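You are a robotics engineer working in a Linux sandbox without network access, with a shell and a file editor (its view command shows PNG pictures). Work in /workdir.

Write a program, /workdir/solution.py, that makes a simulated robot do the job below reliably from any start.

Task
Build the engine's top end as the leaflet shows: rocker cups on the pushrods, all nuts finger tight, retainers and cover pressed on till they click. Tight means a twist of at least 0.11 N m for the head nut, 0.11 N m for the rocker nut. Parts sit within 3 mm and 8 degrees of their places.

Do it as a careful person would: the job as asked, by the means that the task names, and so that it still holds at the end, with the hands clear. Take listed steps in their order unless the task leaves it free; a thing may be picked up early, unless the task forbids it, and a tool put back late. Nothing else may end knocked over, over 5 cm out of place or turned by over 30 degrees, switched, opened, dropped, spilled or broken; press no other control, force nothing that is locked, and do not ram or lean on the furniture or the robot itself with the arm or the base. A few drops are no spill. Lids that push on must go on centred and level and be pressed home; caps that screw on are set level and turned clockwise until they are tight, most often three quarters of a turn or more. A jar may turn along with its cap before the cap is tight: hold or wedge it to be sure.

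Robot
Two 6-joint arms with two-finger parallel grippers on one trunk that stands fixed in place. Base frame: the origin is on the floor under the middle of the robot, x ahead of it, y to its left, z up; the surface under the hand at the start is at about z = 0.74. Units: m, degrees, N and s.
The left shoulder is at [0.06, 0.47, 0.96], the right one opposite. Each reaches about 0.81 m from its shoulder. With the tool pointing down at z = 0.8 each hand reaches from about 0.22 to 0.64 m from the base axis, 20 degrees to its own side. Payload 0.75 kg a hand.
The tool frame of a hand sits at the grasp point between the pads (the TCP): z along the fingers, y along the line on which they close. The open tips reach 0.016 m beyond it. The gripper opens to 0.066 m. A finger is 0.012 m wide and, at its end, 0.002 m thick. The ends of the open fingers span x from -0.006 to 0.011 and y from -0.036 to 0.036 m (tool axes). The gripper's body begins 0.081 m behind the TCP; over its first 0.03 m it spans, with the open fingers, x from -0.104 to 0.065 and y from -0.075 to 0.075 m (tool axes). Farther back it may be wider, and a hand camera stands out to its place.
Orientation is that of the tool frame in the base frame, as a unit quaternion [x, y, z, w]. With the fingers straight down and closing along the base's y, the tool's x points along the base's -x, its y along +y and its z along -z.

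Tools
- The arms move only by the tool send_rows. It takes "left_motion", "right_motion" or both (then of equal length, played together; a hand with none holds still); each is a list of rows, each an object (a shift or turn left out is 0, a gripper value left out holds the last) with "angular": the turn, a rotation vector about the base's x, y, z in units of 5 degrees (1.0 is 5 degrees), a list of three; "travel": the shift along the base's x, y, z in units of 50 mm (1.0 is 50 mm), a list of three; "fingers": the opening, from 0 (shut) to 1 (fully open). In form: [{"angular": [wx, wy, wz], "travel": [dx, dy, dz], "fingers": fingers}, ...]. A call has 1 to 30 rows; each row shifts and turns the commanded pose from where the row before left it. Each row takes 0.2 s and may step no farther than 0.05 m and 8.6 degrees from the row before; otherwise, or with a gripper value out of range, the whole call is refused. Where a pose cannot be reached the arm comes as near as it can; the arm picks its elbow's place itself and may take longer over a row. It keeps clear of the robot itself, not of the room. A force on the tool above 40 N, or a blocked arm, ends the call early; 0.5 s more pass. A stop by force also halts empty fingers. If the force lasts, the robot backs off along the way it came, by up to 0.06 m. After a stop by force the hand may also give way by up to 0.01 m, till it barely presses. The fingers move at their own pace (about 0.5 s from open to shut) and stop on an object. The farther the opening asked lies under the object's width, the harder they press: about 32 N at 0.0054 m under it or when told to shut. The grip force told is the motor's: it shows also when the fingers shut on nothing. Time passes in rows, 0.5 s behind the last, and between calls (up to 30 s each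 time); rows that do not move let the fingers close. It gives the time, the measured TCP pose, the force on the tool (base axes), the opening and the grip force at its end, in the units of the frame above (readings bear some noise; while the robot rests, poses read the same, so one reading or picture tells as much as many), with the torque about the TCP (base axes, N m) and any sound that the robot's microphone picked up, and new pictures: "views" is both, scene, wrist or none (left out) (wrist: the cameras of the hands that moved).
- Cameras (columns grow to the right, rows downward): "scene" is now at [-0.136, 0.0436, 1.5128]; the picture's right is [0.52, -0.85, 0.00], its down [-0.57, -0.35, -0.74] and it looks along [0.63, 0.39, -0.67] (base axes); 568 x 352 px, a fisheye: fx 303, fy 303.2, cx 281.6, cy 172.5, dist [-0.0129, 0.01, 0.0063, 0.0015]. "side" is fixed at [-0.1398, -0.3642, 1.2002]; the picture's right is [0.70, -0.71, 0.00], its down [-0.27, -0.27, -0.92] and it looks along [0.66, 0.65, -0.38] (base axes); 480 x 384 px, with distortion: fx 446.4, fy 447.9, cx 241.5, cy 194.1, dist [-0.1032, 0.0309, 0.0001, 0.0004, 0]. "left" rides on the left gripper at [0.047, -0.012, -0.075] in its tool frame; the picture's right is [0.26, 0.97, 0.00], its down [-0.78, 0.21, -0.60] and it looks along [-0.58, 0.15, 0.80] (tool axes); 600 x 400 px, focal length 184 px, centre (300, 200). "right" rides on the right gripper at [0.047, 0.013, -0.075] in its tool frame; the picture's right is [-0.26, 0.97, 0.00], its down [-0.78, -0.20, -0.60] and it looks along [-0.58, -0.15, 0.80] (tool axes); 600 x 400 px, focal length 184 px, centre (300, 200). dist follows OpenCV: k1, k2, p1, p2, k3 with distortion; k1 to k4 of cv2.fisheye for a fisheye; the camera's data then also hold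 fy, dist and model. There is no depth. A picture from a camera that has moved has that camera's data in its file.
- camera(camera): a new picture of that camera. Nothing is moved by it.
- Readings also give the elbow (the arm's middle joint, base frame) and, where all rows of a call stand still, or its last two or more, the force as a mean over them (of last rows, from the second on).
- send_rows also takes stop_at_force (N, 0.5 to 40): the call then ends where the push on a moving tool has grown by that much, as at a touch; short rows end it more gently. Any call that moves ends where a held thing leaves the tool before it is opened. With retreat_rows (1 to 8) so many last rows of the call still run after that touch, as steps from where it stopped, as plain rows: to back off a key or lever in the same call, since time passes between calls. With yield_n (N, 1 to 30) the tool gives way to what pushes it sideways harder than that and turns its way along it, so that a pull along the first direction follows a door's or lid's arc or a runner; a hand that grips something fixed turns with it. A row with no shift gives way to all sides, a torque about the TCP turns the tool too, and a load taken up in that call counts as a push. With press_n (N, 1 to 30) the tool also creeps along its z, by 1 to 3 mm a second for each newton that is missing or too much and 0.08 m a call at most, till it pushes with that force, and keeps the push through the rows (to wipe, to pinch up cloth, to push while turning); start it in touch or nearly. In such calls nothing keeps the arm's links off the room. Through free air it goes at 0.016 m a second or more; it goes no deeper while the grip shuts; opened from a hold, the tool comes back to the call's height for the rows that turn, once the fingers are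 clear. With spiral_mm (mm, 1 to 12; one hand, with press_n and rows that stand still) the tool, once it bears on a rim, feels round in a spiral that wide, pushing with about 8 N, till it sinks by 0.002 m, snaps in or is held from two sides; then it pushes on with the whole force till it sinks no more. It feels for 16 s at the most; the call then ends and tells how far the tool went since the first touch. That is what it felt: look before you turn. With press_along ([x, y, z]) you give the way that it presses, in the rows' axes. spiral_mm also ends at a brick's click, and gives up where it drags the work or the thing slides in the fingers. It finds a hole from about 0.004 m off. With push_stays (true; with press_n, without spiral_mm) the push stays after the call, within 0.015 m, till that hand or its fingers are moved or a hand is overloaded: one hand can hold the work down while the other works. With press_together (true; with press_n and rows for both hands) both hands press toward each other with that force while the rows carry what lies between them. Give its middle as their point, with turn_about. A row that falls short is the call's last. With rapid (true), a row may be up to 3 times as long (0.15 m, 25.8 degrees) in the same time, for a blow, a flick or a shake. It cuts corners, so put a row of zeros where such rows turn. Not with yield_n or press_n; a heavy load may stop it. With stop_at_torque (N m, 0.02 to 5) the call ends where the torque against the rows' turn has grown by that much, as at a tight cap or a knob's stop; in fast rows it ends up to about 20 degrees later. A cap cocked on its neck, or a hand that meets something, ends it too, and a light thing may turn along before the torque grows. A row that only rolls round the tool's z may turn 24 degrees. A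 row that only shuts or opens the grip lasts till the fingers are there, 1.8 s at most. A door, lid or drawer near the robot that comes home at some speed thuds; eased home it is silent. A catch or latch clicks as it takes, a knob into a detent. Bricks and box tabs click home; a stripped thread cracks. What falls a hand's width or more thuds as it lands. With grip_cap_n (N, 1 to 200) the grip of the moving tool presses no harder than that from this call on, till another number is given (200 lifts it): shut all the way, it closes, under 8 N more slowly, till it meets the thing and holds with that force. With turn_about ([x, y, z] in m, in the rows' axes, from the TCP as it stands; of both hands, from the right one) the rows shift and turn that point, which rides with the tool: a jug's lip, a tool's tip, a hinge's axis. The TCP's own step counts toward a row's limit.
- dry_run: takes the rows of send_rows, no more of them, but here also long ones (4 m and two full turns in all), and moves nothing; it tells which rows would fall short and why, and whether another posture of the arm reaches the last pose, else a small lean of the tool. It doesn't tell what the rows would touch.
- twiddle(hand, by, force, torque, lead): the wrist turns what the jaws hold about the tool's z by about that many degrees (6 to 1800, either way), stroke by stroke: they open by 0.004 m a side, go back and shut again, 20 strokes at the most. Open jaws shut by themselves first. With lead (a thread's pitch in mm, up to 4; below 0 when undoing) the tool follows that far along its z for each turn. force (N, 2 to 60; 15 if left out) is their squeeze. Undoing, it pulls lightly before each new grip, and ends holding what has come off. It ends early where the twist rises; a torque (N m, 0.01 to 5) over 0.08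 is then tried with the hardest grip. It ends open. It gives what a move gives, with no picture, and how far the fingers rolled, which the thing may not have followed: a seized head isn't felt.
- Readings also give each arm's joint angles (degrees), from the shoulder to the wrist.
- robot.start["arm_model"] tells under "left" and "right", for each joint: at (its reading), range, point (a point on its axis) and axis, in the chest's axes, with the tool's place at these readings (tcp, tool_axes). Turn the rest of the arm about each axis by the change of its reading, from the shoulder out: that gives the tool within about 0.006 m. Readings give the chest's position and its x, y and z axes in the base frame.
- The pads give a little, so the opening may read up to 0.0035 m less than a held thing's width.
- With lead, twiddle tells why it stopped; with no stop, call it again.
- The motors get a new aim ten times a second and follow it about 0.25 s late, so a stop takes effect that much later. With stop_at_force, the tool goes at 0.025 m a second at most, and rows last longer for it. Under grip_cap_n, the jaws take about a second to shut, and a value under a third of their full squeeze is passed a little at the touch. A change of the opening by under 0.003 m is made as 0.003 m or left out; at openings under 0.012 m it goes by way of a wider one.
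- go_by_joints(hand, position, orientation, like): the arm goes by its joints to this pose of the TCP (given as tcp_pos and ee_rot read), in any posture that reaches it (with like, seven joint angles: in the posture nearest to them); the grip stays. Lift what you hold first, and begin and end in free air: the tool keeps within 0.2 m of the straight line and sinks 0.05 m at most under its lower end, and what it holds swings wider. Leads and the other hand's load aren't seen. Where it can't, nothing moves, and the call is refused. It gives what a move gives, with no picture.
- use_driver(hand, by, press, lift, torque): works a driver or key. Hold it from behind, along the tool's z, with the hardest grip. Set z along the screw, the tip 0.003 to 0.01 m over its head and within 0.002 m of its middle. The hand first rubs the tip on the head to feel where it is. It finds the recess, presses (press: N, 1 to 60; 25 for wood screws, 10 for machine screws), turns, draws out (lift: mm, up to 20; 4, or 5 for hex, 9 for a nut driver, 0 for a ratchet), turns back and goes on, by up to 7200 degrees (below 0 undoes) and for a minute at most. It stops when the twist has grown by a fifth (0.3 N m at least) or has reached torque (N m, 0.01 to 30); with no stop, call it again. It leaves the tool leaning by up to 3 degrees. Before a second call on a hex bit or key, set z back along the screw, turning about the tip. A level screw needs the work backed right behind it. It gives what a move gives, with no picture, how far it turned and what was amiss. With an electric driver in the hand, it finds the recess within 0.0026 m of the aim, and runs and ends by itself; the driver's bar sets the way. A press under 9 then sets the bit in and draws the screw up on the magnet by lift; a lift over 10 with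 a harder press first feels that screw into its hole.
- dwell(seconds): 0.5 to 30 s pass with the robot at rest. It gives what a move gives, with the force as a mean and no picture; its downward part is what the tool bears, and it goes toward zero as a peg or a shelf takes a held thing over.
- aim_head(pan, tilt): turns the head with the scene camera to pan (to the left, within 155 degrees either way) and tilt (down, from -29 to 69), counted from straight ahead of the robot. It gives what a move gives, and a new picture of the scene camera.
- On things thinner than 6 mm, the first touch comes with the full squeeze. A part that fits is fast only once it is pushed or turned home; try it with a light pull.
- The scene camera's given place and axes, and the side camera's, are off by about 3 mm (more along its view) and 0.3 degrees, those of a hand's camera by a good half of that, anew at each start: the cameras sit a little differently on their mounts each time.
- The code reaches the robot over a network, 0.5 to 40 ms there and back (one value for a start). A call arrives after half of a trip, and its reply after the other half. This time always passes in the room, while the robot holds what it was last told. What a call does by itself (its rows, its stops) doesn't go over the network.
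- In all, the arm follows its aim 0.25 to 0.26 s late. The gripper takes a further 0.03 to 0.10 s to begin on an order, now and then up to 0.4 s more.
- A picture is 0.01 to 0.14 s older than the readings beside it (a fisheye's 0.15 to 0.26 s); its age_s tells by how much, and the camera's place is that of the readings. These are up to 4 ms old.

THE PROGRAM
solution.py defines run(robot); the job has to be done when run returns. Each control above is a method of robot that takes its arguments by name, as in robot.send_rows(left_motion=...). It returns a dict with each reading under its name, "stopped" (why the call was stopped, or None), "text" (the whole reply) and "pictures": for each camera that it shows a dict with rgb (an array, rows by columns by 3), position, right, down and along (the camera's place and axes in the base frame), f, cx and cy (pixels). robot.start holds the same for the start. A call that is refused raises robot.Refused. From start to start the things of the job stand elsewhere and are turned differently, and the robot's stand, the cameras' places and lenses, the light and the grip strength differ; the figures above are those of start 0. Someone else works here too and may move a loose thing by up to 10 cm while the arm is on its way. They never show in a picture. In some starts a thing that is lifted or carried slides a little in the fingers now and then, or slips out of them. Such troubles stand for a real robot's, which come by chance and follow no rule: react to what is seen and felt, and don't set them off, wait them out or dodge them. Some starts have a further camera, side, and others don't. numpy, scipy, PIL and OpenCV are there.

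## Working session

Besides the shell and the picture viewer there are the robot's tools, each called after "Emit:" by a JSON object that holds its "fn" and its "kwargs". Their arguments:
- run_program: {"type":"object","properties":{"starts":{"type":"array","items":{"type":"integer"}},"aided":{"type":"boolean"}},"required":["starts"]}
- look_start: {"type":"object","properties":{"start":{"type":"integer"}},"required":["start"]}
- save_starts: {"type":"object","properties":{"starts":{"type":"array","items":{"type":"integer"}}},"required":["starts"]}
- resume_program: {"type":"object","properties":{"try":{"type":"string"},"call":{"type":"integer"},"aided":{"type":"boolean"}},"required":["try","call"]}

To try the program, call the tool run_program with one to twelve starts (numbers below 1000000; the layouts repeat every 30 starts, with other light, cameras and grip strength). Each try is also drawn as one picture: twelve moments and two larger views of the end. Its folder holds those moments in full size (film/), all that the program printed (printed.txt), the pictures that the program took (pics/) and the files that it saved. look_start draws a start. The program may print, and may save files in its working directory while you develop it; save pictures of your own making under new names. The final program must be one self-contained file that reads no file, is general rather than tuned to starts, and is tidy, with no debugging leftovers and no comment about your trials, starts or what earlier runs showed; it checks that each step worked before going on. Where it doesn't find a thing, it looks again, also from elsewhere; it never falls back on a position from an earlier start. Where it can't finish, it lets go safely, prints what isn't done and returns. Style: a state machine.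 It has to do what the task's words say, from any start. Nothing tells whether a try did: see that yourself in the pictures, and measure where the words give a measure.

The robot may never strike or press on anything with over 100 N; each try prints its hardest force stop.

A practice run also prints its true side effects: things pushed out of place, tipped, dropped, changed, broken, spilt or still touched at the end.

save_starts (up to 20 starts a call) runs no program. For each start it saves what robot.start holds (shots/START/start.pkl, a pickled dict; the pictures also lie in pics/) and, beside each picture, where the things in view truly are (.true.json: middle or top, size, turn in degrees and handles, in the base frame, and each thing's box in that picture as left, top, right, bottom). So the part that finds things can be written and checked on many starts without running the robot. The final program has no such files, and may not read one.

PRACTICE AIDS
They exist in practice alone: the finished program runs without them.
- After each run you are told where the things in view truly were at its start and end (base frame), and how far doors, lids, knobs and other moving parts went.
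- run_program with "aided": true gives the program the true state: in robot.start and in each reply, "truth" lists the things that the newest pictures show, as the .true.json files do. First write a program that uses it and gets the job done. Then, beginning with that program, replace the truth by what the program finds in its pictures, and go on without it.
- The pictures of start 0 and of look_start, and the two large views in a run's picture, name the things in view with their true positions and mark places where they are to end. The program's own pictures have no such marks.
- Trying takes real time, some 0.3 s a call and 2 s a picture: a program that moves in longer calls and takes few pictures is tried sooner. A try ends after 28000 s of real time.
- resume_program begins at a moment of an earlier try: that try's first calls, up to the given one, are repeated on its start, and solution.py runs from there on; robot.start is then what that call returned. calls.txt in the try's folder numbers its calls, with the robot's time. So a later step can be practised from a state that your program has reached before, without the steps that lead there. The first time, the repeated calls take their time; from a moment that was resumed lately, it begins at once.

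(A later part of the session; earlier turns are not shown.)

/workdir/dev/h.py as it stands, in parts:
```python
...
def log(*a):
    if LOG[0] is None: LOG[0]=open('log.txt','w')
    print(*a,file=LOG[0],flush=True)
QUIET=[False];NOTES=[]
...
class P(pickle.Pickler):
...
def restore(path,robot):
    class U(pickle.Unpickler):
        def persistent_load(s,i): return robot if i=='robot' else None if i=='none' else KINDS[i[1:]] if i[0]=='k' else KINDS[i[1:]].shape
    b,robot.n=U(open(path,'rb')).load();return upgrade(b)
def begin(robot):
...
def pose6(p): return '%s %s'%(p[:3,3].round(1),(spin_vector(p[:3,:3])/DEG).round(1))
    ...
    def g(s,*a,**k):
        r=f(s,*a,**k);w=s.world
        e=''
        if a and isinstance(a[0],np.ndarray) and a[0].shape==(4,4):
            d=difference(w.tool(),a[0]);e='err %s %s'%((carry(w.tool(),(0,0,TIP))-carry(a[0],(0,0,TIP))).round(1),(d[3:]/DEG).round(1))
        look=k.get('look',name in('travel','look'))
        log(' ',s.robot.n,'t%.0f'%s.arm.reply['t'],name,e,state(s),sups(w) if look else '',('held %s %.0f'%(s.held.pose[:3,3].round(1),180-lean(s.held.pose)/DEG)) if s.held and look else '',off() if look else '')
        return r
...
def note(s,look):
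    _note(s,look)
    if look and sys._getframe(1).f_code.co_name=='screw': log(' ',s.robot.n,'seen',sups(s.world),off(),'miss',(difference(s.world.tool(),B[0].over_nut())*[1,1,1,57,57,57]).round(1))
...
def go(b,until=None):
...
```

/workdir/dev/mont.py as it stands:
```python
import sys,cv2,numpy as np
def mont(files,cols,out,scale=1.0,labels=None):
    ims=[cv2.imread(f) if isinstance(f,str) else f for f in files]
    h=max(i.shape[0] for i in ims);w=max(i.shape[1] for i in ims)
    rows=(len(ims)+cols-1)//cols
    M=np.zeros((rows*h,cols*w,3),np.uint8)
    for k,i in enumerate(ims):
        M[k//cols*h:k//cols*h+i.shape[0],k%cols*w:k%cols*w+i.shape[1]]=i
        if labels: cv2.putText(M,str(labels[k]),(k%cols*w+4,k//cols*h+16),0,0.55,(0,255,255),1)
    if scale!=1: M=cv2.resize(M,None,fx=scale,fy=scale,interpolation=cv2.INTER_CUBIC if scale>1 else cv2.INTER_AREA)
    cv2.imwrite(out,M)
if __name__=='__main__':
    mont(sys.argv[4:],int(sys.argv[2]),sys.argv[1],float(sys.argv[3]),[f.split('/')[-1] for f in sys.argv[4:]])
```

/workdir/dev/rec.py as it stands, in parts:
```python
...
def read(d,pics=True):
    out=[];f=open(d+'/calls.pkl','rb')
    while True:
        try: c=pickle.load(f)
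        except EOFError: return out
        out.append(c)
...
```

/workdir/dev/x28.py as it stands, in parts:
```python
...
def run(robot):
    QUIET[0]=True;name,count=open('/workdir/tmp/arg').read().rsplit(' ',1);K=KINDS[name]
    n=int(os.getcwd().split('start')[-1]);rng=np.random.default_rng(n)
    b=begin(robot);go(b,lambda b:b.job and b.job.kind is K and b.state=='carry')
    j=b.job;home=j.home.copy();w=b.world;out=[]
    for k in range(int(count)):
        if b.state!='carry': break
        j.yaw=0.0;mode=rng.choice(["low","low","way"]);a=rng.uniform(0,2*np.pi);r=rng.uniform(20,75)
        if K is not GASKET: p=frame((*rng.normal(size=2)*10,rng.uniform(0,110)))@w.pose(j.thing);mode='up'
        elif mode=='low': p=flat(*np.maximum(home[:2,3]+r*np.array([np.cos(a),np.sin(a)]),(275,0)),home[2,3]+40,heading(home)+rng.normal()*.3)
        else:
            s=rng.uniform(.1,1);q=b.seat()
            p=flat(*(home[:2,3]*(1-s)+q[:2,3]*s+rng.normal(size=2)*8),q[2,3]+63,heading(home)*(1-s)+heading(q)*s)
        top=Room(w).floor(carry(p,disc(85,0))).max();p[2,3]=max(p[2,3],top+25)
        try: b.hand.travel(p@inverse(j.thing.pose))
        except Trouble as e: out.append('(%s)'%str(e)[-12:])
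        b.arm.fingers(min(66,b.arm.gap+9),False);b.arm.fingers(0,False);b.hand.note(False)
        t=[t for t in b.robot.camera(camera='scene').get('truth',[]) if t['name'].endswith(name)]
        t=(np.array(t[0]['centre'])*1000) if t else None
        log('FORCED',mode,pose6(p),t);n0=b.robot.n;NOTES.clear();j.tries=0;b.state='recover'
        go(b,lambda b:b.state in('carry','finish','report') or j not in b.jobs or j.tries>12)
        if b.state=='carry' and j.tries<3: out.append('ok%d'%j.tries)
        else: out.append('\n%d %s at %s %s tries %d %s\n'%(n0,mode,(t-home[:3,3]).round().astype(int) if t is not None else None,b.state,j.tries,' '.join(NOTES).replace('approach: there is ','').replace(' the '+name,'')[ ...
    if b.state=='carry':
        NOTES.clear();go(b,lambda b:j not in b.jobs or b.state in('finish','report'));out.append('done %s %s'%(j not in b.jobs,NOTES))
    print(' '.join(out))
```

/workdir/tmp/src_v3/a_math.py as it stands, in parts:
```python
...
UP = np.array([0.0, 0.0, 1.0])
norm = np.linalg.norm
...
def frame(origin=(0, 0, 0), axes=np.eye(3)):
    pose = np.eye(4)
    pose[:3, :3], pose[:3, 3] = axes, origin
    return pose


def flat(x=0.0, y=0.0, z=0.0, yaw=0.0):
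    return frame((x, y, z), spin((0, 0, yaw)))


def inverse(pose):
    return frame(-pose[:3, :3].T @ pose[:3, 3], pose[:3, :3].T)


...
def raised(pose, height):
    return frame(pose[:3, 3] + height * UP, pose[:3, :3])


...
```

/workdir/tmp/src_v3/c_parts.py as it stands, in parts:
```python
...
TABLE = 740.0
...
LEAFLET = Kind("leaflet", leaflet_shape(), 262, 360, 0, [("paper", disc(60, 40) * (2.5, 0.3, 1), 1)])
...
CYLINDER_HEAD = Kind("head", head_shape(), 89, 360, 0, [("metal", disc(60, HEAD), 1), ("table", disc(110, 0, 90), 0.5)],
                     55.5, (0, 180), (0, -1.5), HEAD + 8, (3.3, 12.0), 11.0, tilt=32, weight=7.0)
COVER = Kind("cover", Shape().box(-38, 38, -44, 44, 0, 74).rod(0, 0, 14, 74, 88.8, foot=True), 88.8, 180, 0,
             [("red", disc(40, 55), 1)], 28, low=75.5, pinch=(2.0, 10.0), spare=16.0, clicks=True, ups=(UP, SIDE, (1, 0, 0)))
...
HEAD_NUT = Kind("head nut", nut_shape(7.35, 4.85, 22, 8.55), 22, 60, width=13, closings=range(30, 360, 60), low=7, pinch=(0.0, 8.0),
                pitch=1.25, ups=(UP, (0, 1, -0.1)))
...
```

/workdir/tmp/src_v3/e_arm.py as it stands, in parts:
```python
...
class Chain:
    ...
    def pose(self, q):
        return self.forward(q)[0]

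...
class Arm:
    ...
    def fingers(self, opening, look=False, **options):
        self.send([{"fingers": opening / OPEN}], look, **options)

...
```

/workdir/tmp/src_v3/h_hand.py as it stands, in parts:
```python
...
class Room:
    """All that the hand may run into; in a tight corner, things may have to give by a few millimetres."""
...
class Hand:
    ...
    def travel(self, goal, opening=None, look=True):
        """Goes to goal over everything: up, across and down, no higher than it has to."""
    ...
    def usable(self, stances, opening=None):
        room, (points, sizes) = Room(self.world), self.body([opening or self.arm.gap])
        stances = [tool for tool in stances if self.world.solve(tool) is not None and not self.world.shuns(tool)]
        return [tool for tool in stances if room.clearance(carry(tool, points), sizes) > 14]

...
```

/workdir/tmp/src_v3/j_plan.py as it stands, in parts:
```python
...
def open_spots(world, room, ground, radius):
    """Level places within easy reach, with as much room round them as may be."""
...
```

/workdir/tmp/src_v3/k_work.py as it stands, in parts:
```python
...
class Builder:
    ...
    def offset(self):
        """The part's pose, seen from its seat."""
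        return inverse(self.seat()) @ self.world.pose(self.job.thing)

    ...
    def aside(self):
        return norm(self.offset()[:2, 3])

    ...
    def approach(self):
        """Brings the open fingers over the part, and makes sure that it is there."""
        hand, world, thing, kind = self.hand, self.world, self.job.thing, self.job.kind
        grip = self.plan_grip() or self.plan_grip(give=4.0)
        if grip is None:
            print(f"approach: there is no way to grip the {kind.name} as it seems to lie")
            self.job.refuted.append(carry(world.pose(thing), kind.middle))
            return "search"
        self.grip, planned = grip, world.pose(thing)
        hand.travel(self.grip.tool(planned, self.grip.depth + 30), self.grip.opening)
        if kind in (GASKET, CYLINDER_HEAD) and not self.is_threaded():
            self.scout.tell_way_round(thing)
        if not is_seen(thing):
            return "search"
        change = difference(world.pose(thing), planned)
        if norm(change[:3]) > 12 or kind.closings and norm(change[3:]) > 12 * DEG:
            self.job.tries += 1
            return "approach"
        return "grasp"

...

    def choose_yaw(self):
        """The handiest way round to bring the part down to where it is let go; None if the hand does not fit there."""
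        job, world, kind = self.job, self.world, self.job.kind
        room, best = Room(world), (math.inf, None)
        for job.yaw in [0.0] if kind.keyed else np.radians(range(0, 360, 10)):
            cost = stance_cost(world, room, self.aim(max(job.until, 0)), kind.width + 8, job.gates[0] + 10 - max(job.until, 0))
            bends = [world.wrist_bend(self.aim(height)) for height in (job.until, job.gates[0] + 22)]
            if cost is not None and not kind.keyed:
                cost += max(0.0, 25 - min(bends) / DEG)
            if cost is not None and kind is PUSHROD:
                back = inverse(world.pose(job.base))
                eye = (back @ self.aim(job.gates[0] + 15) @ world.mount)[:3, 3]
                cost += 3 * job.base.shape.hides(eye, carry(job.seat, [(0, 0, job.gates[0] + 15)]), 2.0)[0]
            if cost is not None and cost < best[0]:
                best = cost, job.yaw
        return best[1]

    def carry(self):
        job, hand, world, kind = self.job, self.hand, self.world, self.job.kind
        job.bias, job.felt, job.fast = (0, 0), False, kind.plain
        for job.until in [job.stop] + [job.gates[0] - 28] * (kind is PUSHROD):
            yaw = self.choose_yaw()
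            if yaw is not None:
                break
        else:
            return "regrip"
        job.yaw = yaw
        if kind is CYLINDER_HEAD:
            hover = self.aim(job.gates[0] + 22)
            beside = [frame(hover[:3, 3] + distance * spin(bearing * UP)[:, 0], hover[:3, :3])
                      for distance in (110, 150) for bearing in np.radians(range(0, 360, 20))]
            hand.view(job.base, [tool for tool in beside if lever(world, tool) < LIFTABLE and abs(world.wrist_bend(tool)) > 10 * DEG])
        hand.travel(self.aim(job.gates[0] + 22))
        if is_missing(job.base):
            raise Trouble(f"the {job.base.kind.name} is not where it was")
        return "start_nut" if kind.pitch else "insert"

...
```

```bash
cd /workdir && python3 - <<'E'
p='src/k_work.py';s=open(p).read()
a="""    def choose_yaw(self):
"""
b='''    def bring_inward(self):
        """The cover stands near the table's edge, so it is brought to open ground beside the engine before it is raised."""
        hand, seat, thing = self.hand, self.seat(), self.job.thing
        spots = open_spots(self.world, Room(self.world), self.scout.ground, thing.kind.size)
        spots = sorted((spot for spot in spots if norm((spot - seat[:3, 3])[:2]) < self.aside() - 30), key=lambda spot: norm(spot - seat[:3, 3]))
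        stances = hand.usable([frame(spot + 40 * UP, seat[:3, :3]) @ inverse(thing.pose) for spot in spots])
        if stances:
            hand.travel(stances[0], look=False)

'''+a
assert s.count(a)==1
s=s.replace(a,b)
a="""        if kind is CYLINDER_HEAD:
            hover = self.aim"""
b="""        if kind is COVER:
            self.bring_inward()
"""+a
assert s.count(a)==1
open(p,'w').write(s.replace(a,b))
E
cat dev/v.py; cat > dev/t33.py <<'E'
"""where the cover would be raised, from old checkpoints"""
from h import *
for d in sorted(glob.glob('/workdir/runs/056_start*')+glob.glob('/workdir/runs/058_start*')):
    for f in sorted(glob.glob(d+'/ck_*.pkl'))[::-1][:14]:
        class R: n=0
        try: b=restore(f,R())
        except Exception as e: print(e);break
        if b.state=='carry' and b.job.kind is COVER:
            got=[];b.hand.travel=lambda g,**k:got.append(g@b.job.thing.pose)
            t=time.process_time();b.bring_inward()
            w=b.world;lf=[t.pose[:2,3] for t in w.things if t.kind is LEAFLET]
            sp=open_spots(w,Room(w),b.scout.ground,COVER.size)
            print(d[-3:],w.pose(b.job.thing)[:2,3].round(),'->',got and got[0][:2,3].round(),'seat',b.seat()[:2,3].round(),'leaflet',np.round(lf),[s[:2].astype(int).tolist() for s in sp[:5]],'%.1fs'%(time.process_time()-t));break
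E
cd dev && python3 t33.py
```

```text
from g import *
import time
for _f in sorted(glob.glob('/workdir/src/*.py')): exec(compile(open(_f).read(),_f,'exec'))
exec(open('/workdir/dev/draw.py').read())
HAND_CAM=frame((47.2,-12.4,-75.6),Rotation.from_matrix([[0.2563,-0.7756,-0.5768],[0.9666,0.2055,0.1531],[-0.0002,-0.5968,0.8024]]).as_matrix())
def maskf(pic,gap,cam=HAND_CAM,grow=4):
    for points in both_sides(FINGER, gap) + both_sides(KNUCKLE, gap): pic.cover(carry(inverse(cam), points),grow)
100 [387. 746.] -> [504. 530.] seat [460. 332.] leaflet [[677. 340.]] [[400, 682], [352, 746], [432, 650], [392, 722], [456, 610]] 0.2s
101 [400. 755.] -> [544. 538.] seat [499. 341.] leaflet [[670. 255.]] [[368, 730], [408, 722], [400, 762], [504, 546], [448, 714]] 0.2s
102 [497. 793.] -> [464. 586.] seat [415. 391.] leaflet [[599. 436.]] [[432, 618], [400, 682], [376, 722], [464, 586], [440, 658]] 0.3s
103 [323. 660.] -> [512. 538.] seat [456. 341.] leaflet [[652. 385.]] [[416, 650], [456, 594], [472, 546], [376, 674], [456, 642]] 0.2s
104 [488. 719.] -> [576. 538.] seat [460. 344.] leaflet [[606. 222.]] [[448, 714], [488, 690], [520, 626], [544, 570], [528, 666]] 0.2s
105 [297. 700.] -> [480. 538.] seat [464. 334.] leaflet [[666. 276.]] [[384, 698], [424, 674], [464, 586], [480, 538], [456, 626]] 0.2s
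106 [390. 760.] -> [456. 530.] seat [460. 339.] leaflet [[638. 457.]] [[456, 530], [352, 746], [384, 714], [464, 570], [424, 706]] 0.3s
107 [507. 754.] -> [504. 530.] seat [458. 335.] leaflet [[643. 288.]] [[440, 594], [416, 650], [464, 538], [424, 690], [456, 642]] 0.2s
108 [311. 665.] -> [512. 538.] seat [458. 338.] leaflet [[635. 244.]] [[408, 658], [448, 650], [368, 666], [488, 626], [512, 538]] 0.2s
109 [301. 724.] -> [456. 530.] seat [450. 338.] leaflet [[641. 335.]] [[456, 530], [392, 690], [360, 722], [464, 570], [432, 666]] 0.2s
t84 [450. 767.] -> [480. 538.] seat [451. 341.] leaflet [[669. 320.]] [[480, 538], [472, 594], [456, 642], [408, 738], [448, 682]] 0.3s
t97 [427. 749.] -> [464. 554.] seat [455. 341.] leaflet [[649. 437.]] [[440, 594], [400, 682], [424, 642], [376, 722], [464, 554]] 0.2s
110 [377. 748.] -> [472. 530.] seat [454. 337.] leaflet [[659. 389.]] [[392, 690], [352, 746], [472, 530], [392, 738], [432, 682]] 0.2s
111 [403. 686.] -> [288. 330.] seat [469. 338.] leaflet [[653. 432.]] [[400, 682], [424, 642], [360, 690], [464, 618], [440, 690]] 0.2s
112 [363. 633.] -> [512. 538.] seat [459. 340.] leaflet [[665. 441.]] [[440, 594], [432, 634], [392, 658], [472, 562], [392, 610]] 0.2s
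113 [608. 704.] -> [328. 354.] seat [506. 338.] leaflet [[708. 285.]] [[488, 674], [512, 618], [536, 562], [328, 306], [528, 666]] 0.3s
114 [459. 760.] -> [480. 538.] seat [450. 335.] leaflet [[664. 310.]] [[480, 538], [472, 578], [400, 730], [464, 618], [456, 658]] 0.3s
115 [521. 718.] -> [576. 570.] seat [521. 339.] leaflet [[689. 273.]] [[456, 690], [496, 682], [480, 730], [528, 650], [552, 610]] 0.2s
117 [360. 757.] -> [472. 562.] seat [460. 344.] leaflet [[685. 424.]] [[400, 682], [344, 754], [424, 642], [376, 722], [456, 610]] 0.3s
118 [312. 748.] -> [488. 546.] seat [457. 345.] leaflet [[690. 303.]] [[440, 594], [400, 682], [344, 754], [424, 642], [448, 554]] 0.3s
119 [307. 714.] -> [456. 530.] seat [449. 341.] leaflet [[665. 367.]] [[456, 530], [400, 682], [368, 714], [464, 570], [440, 658]] 0.2s
120 [400. 711.] -> [536. 530.] seat [454. 337.] leaflet [[669. 391.]] [[392, 690], [384, 730], [432, 682], [424, 722], [472, 658]] 0.2s
121 [521. 749.] -> [512. 522.] seat [454. 333.] leaflet [[668. 268.]] [[512, 522], [512, 570], [448, 730], [512, 618], [496, 682]] 0.2s
```

```bash
cd /workdir && python3 - <<'E'
import re
p='src/k_work.py';s=open(p).read()
i=s.index('    def bring_inward');j=s.index('    def choose_yaw')
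s=s[:i]+'''    def bring_inward(self):
        """The cover stands near the table's edge, so it is raised only once it is beside the engine."""
        seat = self.seat()
        beside = seat @ flat(math.copysign(190, self.offset()[0, 3]), 0, TABLE + 40 - seat[2, 3])
        for tool in self.hand.usable([beside @ inverse(self.job.thing.pose)]):
            self.hand.travel(tool, look=False)

'''+s[j:]
s=s.replace("""        if kind is COVER:
            self.bring_inward()""","""        if kind is COVER and self.aside() > 230:
            self.bring_inward()""")
open(p,'w').write(s)
E
cd dev && sed -i 's/,\[s\[:2\].astype(int).tolist() for s in sp\[:5\]\]//; s/^ *sp=open_spots.*$//' t33.py && python3 t33.py
cat > /workdir/dev/x29.py <<'E'
"""the cover is let fall at random places along its way, as built by the present carry"""
from h import *
import h
def run(robot):
    QUIET[0]=True;mode,count=open('/workdir/tmp/arg').read().split()
    n=int(os.getcwd().split('start')[-1]);rng=np.random.default_rng(n)
    b=begin(robot);go(b,lambda b:b.job and b.job.kind is HEAD_NUT)
    b.jobs=b.jobs[-1:];b.state='next';go(b,lambda b:b.state in('carry','finish','report'))
    j=b.job;w=b.world;out=[]
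    for k in range(int(count)):
        if b.state!='carry': break
        j.yaw=0.0;q=b.seat();s=rng.uniform(0,1.6)
        p=q@flat(np.sign((inverse(q)@j.home)[0,3])*190*min(1,2-s*1.15),0,0);p[2,3]=TABLE+40+min(s+.3,1)*(q[2,3]+90-TABLE-40)
        try: b.hand.travel(p@inverse(j.thing.pose))
        except Trouble as e: out.append('(%s)'%str(e)[-12:])
        b.arm.fingers(b.arm.gap+3.5,False);b.arm.fingers(0,False);b.hand.note(False)
        log('FORCED',pose6(p));n0=b.robot.n;NOTES.clear();j.tries=0;b.state='recover'
        go(b,lambda b:b.state in('carry','finish','report') or j not in b.jobs or j.tries>10)
        d=(w.pose(j.thing)[:2,3]-p[:2,3]).round().astype(int)
        if b.state=='carry' and j.tries<5: out.append('ok%d/%.1f%s'%(j.tries,s,d))
        else: out.append('\n%d s %.1f %s %s tries %d %s\n'%(n0,s,d,b.state,j.tries,' '.join(NOTES).replace('approach: there is ','').replace(' the cover','')[:160]))
    if b.state=='carry':
        NOTES.clear();go(b,lambda b:j not in b.jobs or b.state in('finish','report'));out.append('done %s %s'%(j not in b.jobs,NOTES))
    print(' '.join(out))
E
cd /workdir; echo "way 5" > tmp/arg; sh dev/stub.sh x29
```

```text
100 [387. 746.] -> [463. 523.] seat [460. 332.] leaflet [[677. 340.]] 0.0s
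101 [400. 755.] -> [500. 531.] seat [499. 341.] leaflet [[670. 255.]] 0.0s
102 [497. 793.] -> [416. 581.] seat [415. 391.] leaflet [[599. 436.]] 0.0s
103 [323. 660.] -> [455. 531.] seat [456. 341.] leaflet [[652. 385.]] 0.0s
104 [488. 719.] -> [460. 534.] seat [460. 344.] leaflet [[606. 222.]] 0.0s
105 [297. 700.] -> [463. 524.] seat [464. 334.] leaflet [[666. 276.]] 0.0s
106 [390. 760.] -> [462. 529.] seat [460. 339.] leaflet [[638. 457.]] 0.0s
107 [507. 754.] -> [458. 525.] seat [458. 335.] leaflet [[643. 288.]] 0.0s
108 [311. 665.] -> [457. 528.] seat [458. 338.] leaflet [[635. 244.]] 0.0s
109 [301. 724.] -> [449. 528.] seat [450. 338.] leaflet [[641. 335.]] 0.0s
t84 [450. 767.] -> [453. 531.] seat [451. 341.] leaflet [[669. 320.]] 0.0s
t97 [427. 749.] -> [456. 530.] seat [455. 341.] leaflet [[649. 437.]] 0.0s
110 [377. 748.] -> [456. 527.] seat [454. 337.] leaflet [[659. 389.]] 0.0s
111 [403. 686.] -> [470. 528.] seat [469. 338.] leaflet [[653. 432.]] 0.0s
112 [363. 633.] -> [459. 530.] seat [459. 340.] leaflet [[665. 441.]] 0.0s
113 [608. 704.] -> [508. 528.] seat [506. 338.] leaflet [[708. 285.]] 0.0s
114 [459. 760.] -> [452. 524.] seat [450. 335.] leaflet [[664. 310.]] 0.0s
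115 [521. 718.] -> [520. 529.] seat [521. 339.] leaflet [[689. 273.]] 0.0s
117 [360. 757.] -> [458. 534.] seat [460. 344.] leaflet [[685. 424.]] 0.0s
118 [312. 748.] -> [456. 535.] seat [457. 345.] leaflet [[690. 303.]] 0.0s
119 [307. 714.] -> [448. 531.] seat [449. 341.] leaflet [[665. 367.]] 0.0s
120 [400. 711.] -> [454. 527.] seat [454. 337.] leaflet [[669. 391.]] 0.0s
121 [521. 749.] -> [458. 523.] seat [454. 333.] leaflet [[668. 268.]] 0.0s
```

Emit:
{"fn": "run_program", "kwargs": {"starts": [100,102,103,106,109,111,112,116], "aided": true}}

```text
start 100: the program ran to its end; ended at 531 s after 191 calls; force stops 0; side effects: wj valve cover on the floor; picture: runs/078_start100/film.png
truly, at the start (base frame, m): locating dowel middle [0.576, 0.115, 0.76], turned -99.0 degrees; locating dowel middle [0.568, 0.065, 0.76], turned -99.0 degrees; copper head gasket middle [0.326, 0.508, 0.755], turned -66.0 degrees; cylinder head middle [0.514, 0.572, 0.784], turned -114.0 degrees; valve spring middle [0.517, 0.124, 0.761], turned -99.0 degrees; engine pushrod middle [0.557, -0.004, 0.805], turned -99.0 degrees; rocker arm middle [0.472, 0.02, 0.757], turned -99.0 degrees; valve spring middle [0.509, 0.075, 0.761], turned -99.0 degrees; engine pushrod middle [0.549, -0.058, 0.805], turned -99.0 degrees; rocker arm middle [0.465, -0.025, 0.757], turned -99.0 degrees; head nut middle [0.398, 0.143, 0.761], turned -99.0 degrees; head nut middle [0.389, 0.086, 0.761], turned -99.0 degrees; head nut middle [0.38, 0.028, 0.761], turned -99.0 degrees; head nut middle [0.371, -0.029, 0.761], turned -99.0 degrees; spring retainer middle [0.457, 0.133, 0.754], turned -99.0 degrees; rocker nut middle [0.486, -0.07, 0.757], turned -99.0 degrees
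truly, at the end (base frame, m): locating dowel middle [0.445, 0.394, 0.824], turned -70.0 degrees; locating dowel middle [0.445, 0.286, 0.824], turned -73.0 degrees; copper head gasket middle [0.456, 0.341, 0.823], turned -90.0 degrees; cylinder head middle [0.452, 0.339, 0.868], turned -90.0 degrees; valve spring middle [0.516, 0.125, 0.761], turned -99.0 degrees; engine pushrod middle [0.557, -0.003, 0.805], turned -99.0 degrees; rocker arm middle [0.471, 0.02, 0.757], turned -99.0 degrees; valve spring middle [0.508, 0.075, 0.761], turned -99.0 degrees; engine pushrod middle [0.548, -0.057, 0.805], turned -99.0 degrees; rocker arm middle [0.464, -0.024, 0.757], turned -99.0 degrees; head nut middle [0.397, 0.143, 0.761], turned -99.0 degrees; head nut middle [0.388, 0.086, 0.761], turned -99.0 degrees; head nut middle [0.38, 0.028, 0.761], turned -99.0 degrees; head nut middle [0.371, -0.029, 0.761], turned -99.0 degrees; spring retainer middle [0.457, 0.134, 0.754], turned -99.0 degrees; rocker nut middle [0.486, -0.07, 0.757], turned -99.0 degrees

84 s 1.3 [-70 328] recover tries 12 0.01/89 0.02/89 0.00/89 0.02/89 0.02/88 0.01/88 0.03/89 0.02/89 0.01/89 [search: is nowhere to be seen] 0.02/89 0.02/89 0.01/89 0.02/88 0.01/90 0.02/90 0.02/0 0

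start 102: the program ran to its end; ended at 1897 s after 270 calls; force stops 0; side effects: none; picture: runs/078_start102/film.png
truly, at the start (base frame, m): locating dowel middle [0.493, 0.163, 0.76], turned -97.0 degrees; locating dowel middle [0.487, 0.114, 0.76], turned -97.0 degrees; copper head gasket middle [0.242, 0.54, 0.755], turned -92.0 degrees; cylinder head middle [0.431, 0.635, 0.784], turned -98.0 degrees; valve spring middle [0.433, 0.17, 0.761], turned -97.0 degrees; engine pushrod middle [0.479, 0.044, 0.805], turned -97.0 degrees; rocker arm middle [0.392, 0.064, 0.757], turned -97.0 degrees; valve spring middle [0.428, 0.121, 0.761], turned -97.0 degrees; engine pushrod middle [0.473, -0.01, 0.805], turned -97.0 degrees; rocker arm middle [0.387, 0.02, 0.757], turned -97.0 degrees; head nut middle [0.314, 0.184, 0.761], turned -97.0 degrees; head nut middle [0.307, 0.127, 0.761], turned -97.0 degrees; head nut middle [0.301, 0.069, 0.761], turned -97.0 degrees; head nut middle [0.294, 0.012, 0.761], turned -97.0 degrees; spring retainer middle [0.374, 0.177, 0.754], turned -97.0 degrees; rocker nut middle [0.41, -0.025, 0.757], turned -97.0 degrees
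truly, at the end (base frame, m): locating dowel middle [0.395, 0.444, 0.824], turned -69.0 degrees; locating dowel middle [0.395, 0.336, 0.824], turned -43.0 degrees; cylinder head middle [0.402, 0.391, 0.868], turned -90.0 degrees; valve spring middle [0.434, 0.17, 0.761], turned -97.0 degrees; engine pushrod middle [0.479, 0.044, 0.805], turned -97.0 degrees; rocker arm middle [0.393, 0.064, 0.757], turned -97.0 degrees; valve spring middle [0.428, 0.121, 0.761], turned -97.0 degrees; engine pushrod middle [0.473, -0.01, 0.805], turned -97.0 degrees; rocker arm middle [0.387, 0.02, 0.757], turned -97.0 degrees; head nut middle [0.314, 0.184, 0.761], turned -97.0 degrees; head nut middle [0.308, 0.127, 0.761], turned -97.0 degrees; head nut middle [0.301, 0.069, 0.761], turned -97.0 degrees; head nut middle [0.294, 0.012, 0.761], turned -97.0 degrees; spring retainer middle [0.374, 0.177, 0.754], turned -97.0 degrees; rocker nut middle [0.41, -0.025, 0.757], turned -97.0 degrees; spring retainer middle [0.368, 0.128, 0.754], turned -97.0 degrees

80 s 0.3 [-53 148] approach tries 11 0.49/94 0.34/94 0.51/98 0.36/98 0.54/89 0.32/90 0.07/89 0.10/88 0.41/89 0.29/90 0.45/93 0.36/88 0.57/91 0.28/84 0.48/90 0.27/89 [search: is nowhere to be seen]

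start 103: the program ran to its end; ended at 613 s after 198 calls; force stops 15, the hardest at 52 N; side effects: none; picture: runs/078_start103/film.png
truly, at the start (base frame, m): locating dowel middle [0.483, 0.206, 0.76], turned -88.0 degrees; locating dowel middle [0.484, 0.156, 0.76], turned -88.0 degrees; copper head gasket middle [0.326, 0.496, 0.755], turned -74.0 degrees; cylinder head middle [0.527, 0.561, 0.784], turned -75.0 degrees; valve spring middle [0.423, 0.204, 0.761], turned -88.0 degrees; engine pushrod middle [0.487, 0.086, 0.805], turned -88.0 degrees; rocker arm middle [0.399, 0.093, 0.757], turned -88.0 degrees; valve spring middle [0.425, 0.154, 0.761], turned -88.0 degrees; engine pushrod middle [0.489, 0.031, 0.805], turned -88.0 degrees; rocker arm middle [0.4, 0.048, 0.757], turned -88.0 degrees; head nut middle [0.303, 0.199, 0.761], turned -88.0 degrees; head nut middle [0.305, 0.141, 0.761], turned -88.0 degrees; head nut middle [0.307, 0.083, 0.761], turned -88.0 degrees; head nut middle [0.309, 0.026, 0.761], turned -88.0 degrees; spring retainer middle [0.363, 0.202, 0.754], turned -88.0 degrees; rocker nut middle [0.43, 0.007, 0.757], turned -88.0 degrees
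truly, at the end (base frame, m): locating dowel middle [0.445, 0.394, 0.824], turned -14.0 degrees; locating dowel middle [0.445, 0.286, 0.824], turned -31.0 degrees; copper head gasket middle [0.456, 0.34, 0.823], turned -90.0 degrees; cylinder head middle [0.451, 0.339, 0.868], turned -90.0 degrees; valve spring middle [0.423, 0.204, 0.761], turned -88.0 degrees; engine pushrod middle [0.487, 0.086, 0.805], turned -88.0 degrees; rocker arm middle [0.399, 0.093, 0.757], turned -88.0 degrees; valve spring middle [0.424, 0.154, 0.761], turned -88.0 degrees; engine pushrod middle [0.489, 0.032, 0.805], turned -88.0 degrees; rocker arm middle [0.4, 0.048, 0.757], turned -88.0 degrees; head nut middle [0.303, 0.199, 0.761], turned -88.0 degrees; head nut middle [0.305, 0.141, 0.761], turned -88.0 degrees; head nut middle [0.307, 0.083, 0.761], turned -88.0 degrees; head nut middle [0.309, 0.026, 0.761], turned -88.0 degrees; spring retainer middle [0.363, 0.202, 0.754], turned -88.0 degrees; rocker nut middle [0.43, 0.007, 0.757], turned -88.0 degrees
ok1/0.5[-2 -1] 
93 s 0.4 [12 25] recover tries 11 0.89/89 0.84/90 [grasp: the fingers missed] 0.80/89 0.82/90 [grasp: the fingers missed] 0.82/89 0.82/90 [grasp: the fingers missed] [grasp: the fingers missed]

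start 106: the program ran to its end; ended at 733 s after 181 calls; force stops 0; side effects: none; picture: runs/078_start106/film.png
truly, at the start (base frame, m): locating dowel middle [0.559, 0.13, 0.76], turned -105.0 degrees; locating dowel middle [0.546, 0.082, 0.76], turned -105.0 degrees; copper head gasket middle [0.305, 0.578, 0.755], turned -102.0 degrees; cylinder head middle [0.511, 0.569, 0.784], turned -99.0 degrees; valve spring middle [0.501, 0.145, 0.761], turned -105.0 degrees; engine pushrod middle [0.529, 0.014, 0.805], turned -105.0 degrees; rocker arm middle [0.446, 0.046, 0.757], turned -105.0 degrees; valve spring middle [0.488, 0.097, 0.761], turned -105.0 degrees; engine pushrod middle [0.515, -0.039, 0.805], turned -105.0 degrees; rocker arm middle [0.435, 0.002, 0.757], turned -105.0 degrees; head nut middle [0.385, 0.175, 0.761], turned -105.0 degrees; head nut middle [0.37, 0.119, 0.761], turned -105.0 degrees; head nut middle [0.355, 0.063, 0.761], turned -105.0 degrees; head nut middle [0.341, 0.007, 0.761], turned -105.0 degrees; spring retainer middle [0.443, 0.16, 0.754], turned -105.0 degrees; rocker nut middle [0.451, -0.046, 0.757], turned -105.0 degrees
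truly, at the end (base frame, m): locating dowel middle [0.445, 0.394, 0.824], turned -79.0 degrees; locating dowel middle [0.445, 0.286, 0.824], turned -71.0 degrees; copper head gasket middle [0.456, 0.341, 0.823], turned -90.0 degrees; cylinder head middle [0.451, 0.34, 0.868], turned -90.0 degrees; valve spring middle [0.501, 0.145, 0.761], turned -105.0 degrees; engine pushrod middle [0.529, 0.014, 0.805], turned -105.0 degrees; rocker arm middle [0.446, 0.046, 0.757], turned -105.0 degrees; valve spring middle [0.488, 0.097, 0.761], turned -105.0 degrees; engine pushrod middle [0.515, -0.039, 0.805], turned -105.0 degrees; rocker arm middle [0.435, 0.002, 0.757], turned -105.0 degrees; head nut middle [0.385, 0.175, 0.761], turned -105.0 degrees; head nut middle [0.37, 0.119, 0.761], turned -105.0 degrees; head nut middle [0.356, 0.063, 0.761], turned -105.0 degrees; head nut middle [0.341, 0.007, 0.761], turned -105.0 degrees; spring retainer middle [0.443, 0.16, 0.754], turned -105.0 degrees; rocker nut middle [0.451, -0.046, 0.757], turned -105.0 degrees
( the fingers) ok1/1.6[ 13 240] ok1/0.1[-11  -4] ok1/0.2[0 1] ok1/0.7[0 0] 
143 s 1.5 [253 382] approach tries 11 0.02/89 0.23/89 0.00/91 0.02/88 0.02/88 0.02/88 0.02/89 0.12/93 0.01/89 0.98/91 0.91/91 [no way to grip the co] 0.94/91 0.89/91 [no way to grip the co] 0.93/91

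start 109: the program ran to its end; ended at 618 s after 211 calls; force stops 0; side effects: none; picture: runs/078_start109/film.png
truly, at the start (base frame, m): copper head gasket middle [0.307, 0.562, 0.755], turned -104.0 degrees; cylinder head middle [0.496, 0.571, 0.784], turned -72.0 degrees; valve spring middle [0.464, 0.154, 0.761], turned -113.0 degrees; engine pushrod middle [0.471, 0.02, 0.805], turned -113.0 degrees; rocker arm middle [0.394, 0.065, 0.757], turned -113.0 degrees; valve spring middle [0.444, 0.109, 0.761], turned -113.0 degrees; engine pushrod middle [0.449, -0.03, 0.805], turned -113.0 degrees; rocker arm middle [0.376, 0.023, 0.757], turned -113.0 degrees; head nut middle [0.354, 0.202, 0.761], turned -113.0 degrees; head nut middle [0.331, 0.149, 0.761], turned -113.0 degrees; head nut middle [0.308, 0.096, 0.761], turned -113.0 degrees; head nut middle [0.285, 0.042, 0.761], turned -113.0 degrees; spring retainer middle [0.409, 0.178, 0.754], turned -113.0 degrees; rocker nut middle [0.386, -0.026, 0.757], turned -113.0 degrees; spring retainer middle [0.389, 0.132, 0.754], turned -113.0 degrees; rocker nut middle [0.331, -0.003, 0.757], turned -113.0 degrees
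truly, at the end (base frame, m): copper head gasket middle [0.456, 0.341, 0.823], turned -90.0 degrees; cylinder head middle [0.451, 0.34, 0.868], turned -90.0 degrees; valve spring middle [0.464, 0.154, 0.761], turned -113.0 degrees; engine pushrod middle [0.472, 0.02, 0.805], turned -114.0 degrees; rocker arm middle [0.395, 0.064, 0.757], turned -114.0 degrees; valve spring middle [0.445, 0.108, 0.761], turned -113.0 degrees; engine pushrod middle [0.45, -0.03, 0.805], turned -114.0 degrees; rocker arm middle [0.377, 0.023, 0.757], turned -114.0 degrees; head nut middle [0.354, 0.202, 0.761], turned -113.0 degrees; head nut middle [0.331, 0.149, 0.761], turned -114.0 degrees; head nut middle [0.308, 0.096, 0.761], turned -114.0 degrees; head nut middle [0.285, 0.042, 0.761], turned -114.0 degrees; spring retainer middle [0.409, 0.178, 0.754], turned -113.0 degrees; rocker nut middle [0.386, -0.027, 0.757], turned -114.0 degrees; spring retainer middle [0.39, 0.132, 0.754], turned -114.0 degrees; rocker nut middle [0.331, -0.003, 0.757], turned -114.0 degrees
ok1/0.9[-1 -3] 
104 s 1.3 [-145  298] recover tries 12 0.18/90 0.12/91 0.23/92 0.00/90 0.04/89 0.01/90 0.02/90 0.01/91 0.09/90 [search: is nowhere to be seen] 0.02/89 0.02/89 0.02/90 0.03/89 0.01/0 0.01/89 0.01/90 0

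start 111: the program ran to its end; ended at 805 s after 248 calls; force stops 7, the hardest at 51 N; side effects: wj valve cover was dropped, not set down; picture: runs/078_start111/film.png
truly, at the start (base frame, m): locating dowel middle [0.5, 0.175, 0.76], turned -92.0 degrees; locating dowel middle [0.498, 0.125, 0.76], turned -92.0 degrees; copper head gasket middle [0.319, 0.517, 0.755], turned -104.0 degrees; cylinder head middle [0.471, 0.555, 0.784], turned -90.0 degrees; valve spring middle [0.44, 0.177, 0.761], turned -92.0 degrees; engine pushrod middle [0.495, 0.055, 0.805], turned -92.0 degrees; rocker arm middle [0.408, 0.068, 0.757], turned -92.0 degrees; valve spring middle [0.438, 0.127, 0.761], turned -92.0 degrees; engine pushrod middle [0.493, 0.0, 0.805], turned -92.0 degrees; rocker arm middle [0.406, 0.023, 0.757], turned -92.0 degrees; head nut middle [0.32, 0.182, 0.761], turned -92.0 degrees; head nut middle [0.318, 0.124, 0.761], turned -92.0 degrees; head nut middle [0.316, 0.066, 0.761], turned -92.0 degrees; head nut middle [0.314, 0.008, 0.761], turned -92.0 degrees; spring retainer middle [0.38, 0.179, 0.754], turned -92.0 degrees; rocker nut middle [0.433, -0.02, 0.757], turned -92.0 degrees
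truly, at the end (base frame, m): locating dowel middle [0.445, 0.394, 0.824], turned -80.0 degrees; locating dowel middle [0.445, 0.286, 0.824], turned -59.0 degrees; copper head gasket middle [0.455, 0.34, 0.823], turned -90.0 degrees; cylinder head middle [0.45, 0.339, 0.868], turned -90.0 degrees; valve spring middle [0.44, 0.177, 0.761], turned -92.0 degrees; engine pushrod middle [0.496, 0.055, 0.805], turned -92.0 degrees; rocker arm middle [0.408, 0.068, 0.757], turned -92.0 degrees; valve spring middle [0.438, 0.127, 0.761], turned -92.0 degrees; engine pushrod middle [0.494, 0.0, 0.805], turned -92.0 degrees; rocker arm middle [0.406, 0.023, 0.757], turned -92.0 degrees; head nut middle [0.32, 0.182, 0.761], turned -92.0 degrees; head nut middle [0.318, 0.124, 0.761], turned -92.0 degrees; head nut middle [0.316, 0.066, 0.761], turned -92.0 degrees; head nut middle [0.314, 0.008, 0.761], turned -92.0 degrees; spring retainer middle [0.38, 0.179, 0.754], turned -92.0 degrees; rocker nut middle [0.433, -0.02, 0.757], turned -92.0 degrees

79 s 0.2 [-29 158] carry tries 7 0.91/89 0.88/89 [grasp: the fingers missed] 0.88/89 0.83/89 [grasp: the fingers missed] 0.94/89 0.87/89 set 0.79/88 set 0.96/0
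 ok1/0.3[ 1 -1] ok1/0.8[-1  0] ok1/1.1[-1 27] ok2/1.2[-26 239] done True []

start 112: the program ran to its end; ended at 2284 s after 392 calls; force stops 0; side effects: none; picture: runs/078_start112/film.png
truly, at the start (base frame, m): locating dowel middle [0.493, 0.161, 0.76], turned -63.0 degrees; locating dowel middle [0.516, 0.117, 0.76], turned -63.0 degrees; copper head gasket middle [0.326, 0.478, 0.755], turned -117.0 degrees; cylinder head middle [0.517, 0.503, 0.784], turned -94.0 degrees; valve spring middle [0.44, 0.134, 0.761], turned -63.0 degrees; engine pushrod middle [0.548, 0.055, 0.805], turned -63.0 degrees; rocker arm middle [0.465, 0.023, 0.757], turned -63.0 degrees; valve spring middle [0.463, 0.09, 0.761], turned -63.0 degrees; engine pushrod middle [0.573, 0.006, 0.805], turned -63.0 degrees; rocker arm middle [0.485, -0.017, 0.757], turned -63.0 degrees; head nut middle [0.333, 0.079, 0.761], turned -63.0 degrees; head nut middle [0.359, 0.028, 0.761], turned -63.0 degrees; head nut middle [0.386, -0.024, 0.761], turned -63.0 degrees; head nut middle [0.412, -0.076, 0.761], turned -63.0 degrees; spring retainer middle [0.386, 0.107, 0.754], turned -63.0 degrees; rocker nut middle [0.53, -0.041, 0.757], turned -63.0 degrees
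truly, at the end (base frame, m): locating dowel middle [0.445, 0.394, 0.824], turned -61.0 degrees; locating dowel middle [0.445, 0.286, 0.824], turned -40.0 degrees; copper head gasket middle [0.454, 0.339, 0.823], turned -90.0 degrees; cylinder head middle [0.51, 0.493, 0.789], turned -88.0 degrees; valve spring middle [0.44, 0.134, 0.761], turned -63.0 degrees; engine pushrod middle [0.548, 0.055, 0.805], turned -63.0 degrees; rocker arm middle [0.465, 0.023, 0.757], turned -63.0 degrees; valve spring middle [0.463, 0.09, 0.761], turned -63.0 degrees; engine pushrod middle [0.573, 0.006, 0.805], turned -63.0 degrees; rocker arm middle [0.485, -0.017, 0.757], turned -63.0 degrees; head nut middle [0.333, 0.079, 0.761], turned -63.0 degrees; head nut middle [0.359, 0.028, 0.761], turned -63.0 degrees; head nut middle [0.386, -0.024, 0.761], turned -63.0 degrees; head nut middle [0.412, -0.076, 0.761], turned -63.0 degrees; spring retainer middle [0.386, 0.107, 0.754], turned -63.0 degrees; rocker nut middle [0.53, -0.041, 0.757], turned -63.0 degrees
ok1/0.2[-42 -65] 
211 s 1.4 [ 48 184] recover tries 11 0.38/90 0.20/90 0.26/88 0.32/89 0.19/89 0.31/86 0.18/91 0.41/94 0.26/89 0.21/89 0.23/89 0.02/89 0.71/89 0.37/89 0.38/87 0.20/88 0.36/93 0.17/94 0.32/89 0.20/88

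start 116: the program ran to its end; ended at 1708 s after 254 calls; force stops 0; side effects: none; picture: runs/078_start116/film.png
truly, at the start (base frame, m): locating dowel middle [0.464, 0.19, 0.76], turned -64.0 degrees; locating dowel middle [0.487, 0.145, 0.76], turned -64.0 degrees; copper head gasket middle [0.317, 0.504, 0.755], turned -110.0 degrees; cylinder head middle [0.504, 0.586, 0.784], turned -94.0 degrees; valve spring middle [0.411, 0.163, 0.761], turned -64.0 degrees; engine pushrod middle [0.517, 0.082, 0.805], turned -64.0 degrees; rocker arm middle [0.434, 0.052, 0.757], turned -64.0 degrees; valve spring middle [0.433, 0.118, 0.761], turned -64.0 degrees; engine pushrod middle [0.542, 0.033, 0.805], turned -64.0 degrees; rocker arm middle [0.454, 0.012, 0.757], turned -64.0 degrees; head nut middle [0.303, 0.11, 0.761], turned -64.0 degrees; head nut middle [0.329, 0.058, 0.761], turned -64.0 degrees; head nut middle [0.354, 0.006, 0.761], turned -64.0 degrees; head nut middle [0.38, -0.046, 0.761], turned -64.0 degrees; spring retainer middle [0.357, 0.137, 0.754], turned -64.0 degrees; rocker nut middle [0.498, -0.014, 0.757], turned -64.0 degrees
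truly, at the end (base frame, m): locating dowel middle [0.445, 0.394, 0.824], turned -65.0 degrees; locating dowel middle [0.445, 0.286, 0.824], turned -40.0 degrees; copper head gasket middle [0.456, 0.339, 0.823], turned -90.0 degrees; cylinder head middle [0.45, 0.34, 0.868], turned -90.0 degrees; valve spring middle [0.41, 0.163, 0.761], turned -64.0 degrees; engine pushrod middle [0.517, 0.082, 0.805], turned -64.0 degrees; rocker arm middle [0.434, 0.052, 0.757], turned -64.0 degrees; valve spring middle [0.432, 0.119, 0.761], turned -64.0 degrees; engine pushrod middle [0.542, 0.033, 0.805], turned -64.0 degrees; rocker arm middle [0.454, 0.012, 0.757], turned -64.0 degrees; head nut middle [0.303, 0.11, 0.761], turned -64.0 degrees; head nut middle [0.328, 0.058, 0.761], turned -64.0 degrees; head nut middle [0.354, 0.006, 0.761], turned -64.0 degrees; head nut middle [0.38, -0.046, 0.761], turned -64.0 degrees; spring retainer middle [0.356, 0.137, 0.754], turned -64.0 degrees; rocker nut middle [0.498, -0.013, 0.757], turned -64.0 degrees
ok1/0.3[-1 -1] 
96 s 1.4 [-16 381] recover tries 12 0.64/89 0.77/90 [grasp: the fingers missed] 0.30/85 0.25/9 0.41/95 0.23/89 0.29/91 0.31/92 0.47/89 0.31/90 0.50/89 0.33/90 0.34/89 0.21/93 0.19/89 0.32/94 0.28/
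```

```bash
cd /workdir && grep -v "^  " runs/078_start112/log.txt | cut -c1-150 | sed -n 1,70p; cat dev/ov.py
```

```text
== 0 survey  left 0 tries 0 cpu 0
== 11 next  left 19 tries 0 cpu 20
== 11 approach dowel left 19 tries 0 cpu 20
== 12 grasp dowel left 19 tries 0 cpu 21
== 15 lift dowel left 19 tries 0 cpu 21
== 16 carry dowel left 19 tries 0 cpu 22
== 17 insert dowel left 19 tries 0 cpu 23
== 21 release dowel left 19 tries 0 cpu 24
== 23 check dowel left 19 tries 0 cpu 25
== 25 next dowel left 18 tries 0 cpu 26
== 25 approach dowel left 18 tries 0 cpu 26
== 27 grasp dowel left 18 tries 0 cpu 27
== 30 lift dowel left 18 tries 0 cpu 27
== 31 carry dowel left 18 tries 0 cpu 28
== 32 insert dowel left 18 tries 0 cpu 28
== 38 release dowel left 18 tries 0 cpu 31
== 40 check dowel left 18 tries 0 cpu 31
== 40 next dowel left 17 tries 0 cpu 31
== 40 approach gasket left 17 tries 0 cpu 31
== 41 grasp gasket left 17 tries 0 cpu 32
== 44 lift gasket left 17 tries 0 cpu 33
== 45 regrip gasket left 17 tries 0 cpu 33
== 51 approach gasket left 17 tries 1 cpu 48
== 52 grasp gasket left 17 tries 1 cpu 49
== 55 lift gasket left 17 tries 1 cpu 50
== 56 carry gasket left 17 tries 1 cpu 50
== 57 insert gasket left 17 tries 1 cpu 51
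== 65 release gasket left 17 tries 1 cpu 54
== 67 check gasket left 17 tries 1 cpu 54
== 67 next gasket left 16 tries 1 cpu 54
== 67 approach head left 16 tries 0 cpu 54
== 68 grasp head left 16 tries 0 cpu 55
== 71 lift head left 16 tries 0 cpu 56
== 72 carry head left 16 tries 0 cpu 56
!! carry: the head has left the fingers
!! DROP head at 75 t 227.3 [526.1 445.8 908. ] [ -1.1  -0.  -92.9] home [524.7 504.9 739.4] [ -0.1  -0.1 -93.8] [([0.513, 0.493, 0.788], [0.138, 0.124
== 75 recover head left 16 tries 1 cpu 56
== 78 search head left 16 tries 1 cpu 57
== 80 approach head left 16 tries 2 cpu 81
== 81 grasp head left 16 tries 2 cpu 82
!! grasp: the fingers missed the head
== 84 recover head left 16 tries 3 cpu 82
== 87 approach head left 16 tries 3 cpu 82
== 88 grasp head left 16 tries 3 cpu 83
!! grasp: the fingers missed the head
== 91 recover head left 16 tries 4 cpu 84
== 94 approach head left 16 tries 4 cpu 84
== 95 grasp head left 16 tries 4 cpu 84
!! grasp: the fingers missed the head
== 98 recover head left 16 tries 5 cpu 85
== 101 approach head left 16 tries 5 cpu 85
== 102 grasp head left 16 tries 5 cpu 86
!! grasp: the fingers missed the head
== 105 recover head left 16 tries 6 cpu 86
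== 108 approach head left 16 tries 6 cpu 86
== 109 grasp head left 16 tries 6 cpu 87
!! grasp: the fingers missed the head
== 112 recover head left 16 tries 7 cpu 87
== 115 approach head left 16 tries 7 cpu 88
== 116 grasp head left 16 tries 7 cpu 88
!! grasp: the fingers missed the head
== 120 recover head left 16 tries 8 cpu 89
== 123 approach head left 16 tries 8 cpu 89
== 124 grasp head left 16 tries 8 cpu 90
!! grasp: the fingers missed the head
== 127 recover head left 16 tries 9 cpu 90
== 130 approach head left 16 tries 9 cpu 90
== 131 grasp head left 16 tries 9 cpu 91
!! grasp: the fingers missed the head
== 134 recover head left 16 tries 10 cpu 91
"""ov.py run 'n n n' [box x0,y0,x1,y1] [scale] [cols] [raw]"""
import sys,pickle,cv2,numpy as np,glob
from mont import mont
d=glob.glob('/workdir/runs/'+sys.argv[1])[0];ns=sys.argv[2].split()
have=sorted(int(f[-8:-4]) for f in glob.glob(d+'/ov_*.pkl'))
N=[]
for n in ns:
    if '-' in n: a,b=map(int,n.split('-'));N+=[h for h in have if a<=h<=b]
    elif int(n) in have: N.append(int(n))
box=np.array([int(x) for x in (sys.argv[3] if len(sys.argv)>3 and sys.argv[3]!='all' else '0,0,600,400').split(',')]);s=float(sys.argv[4]) if len(sys.argv)>4 else 1;cols=int(sys.argv[5]) if len(sys.argv)>5 else 3
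ims=[]
for n in N:
    uv,names,png=pickle.load(open(d+'/ov_%04d.pkl'%n,'rb'));im=cv2.imdecode(png,1)
    im=(255*(im/255.)**.8).astype(np.uint8)
    c=cv2.resize(im[box[1]:box[3],box[0]:box[2]],None,fx=s,fy=s,interpolation=cv2.INTER_CUBIC)
    if len(sys.argv)<=6:
      for k,U in enumerate(uv):
        for u in U: cv2.circle(c,tuple((((np.clip(u,-999,999)-box[:2]+.5)*s-.5)*8).astype(int)),5 if s<2 else 8,[(0,0,255),(0,255,0),(255,255,0),(255,0,255),(0,255,255)][k%5],-1,cv2.LINE_AA,3)
    ims.append(cv2.rotate(c,cv2.ROTATE_180))
mont(ims,cols,'/workdir/tmp/m.png',1,N)
```

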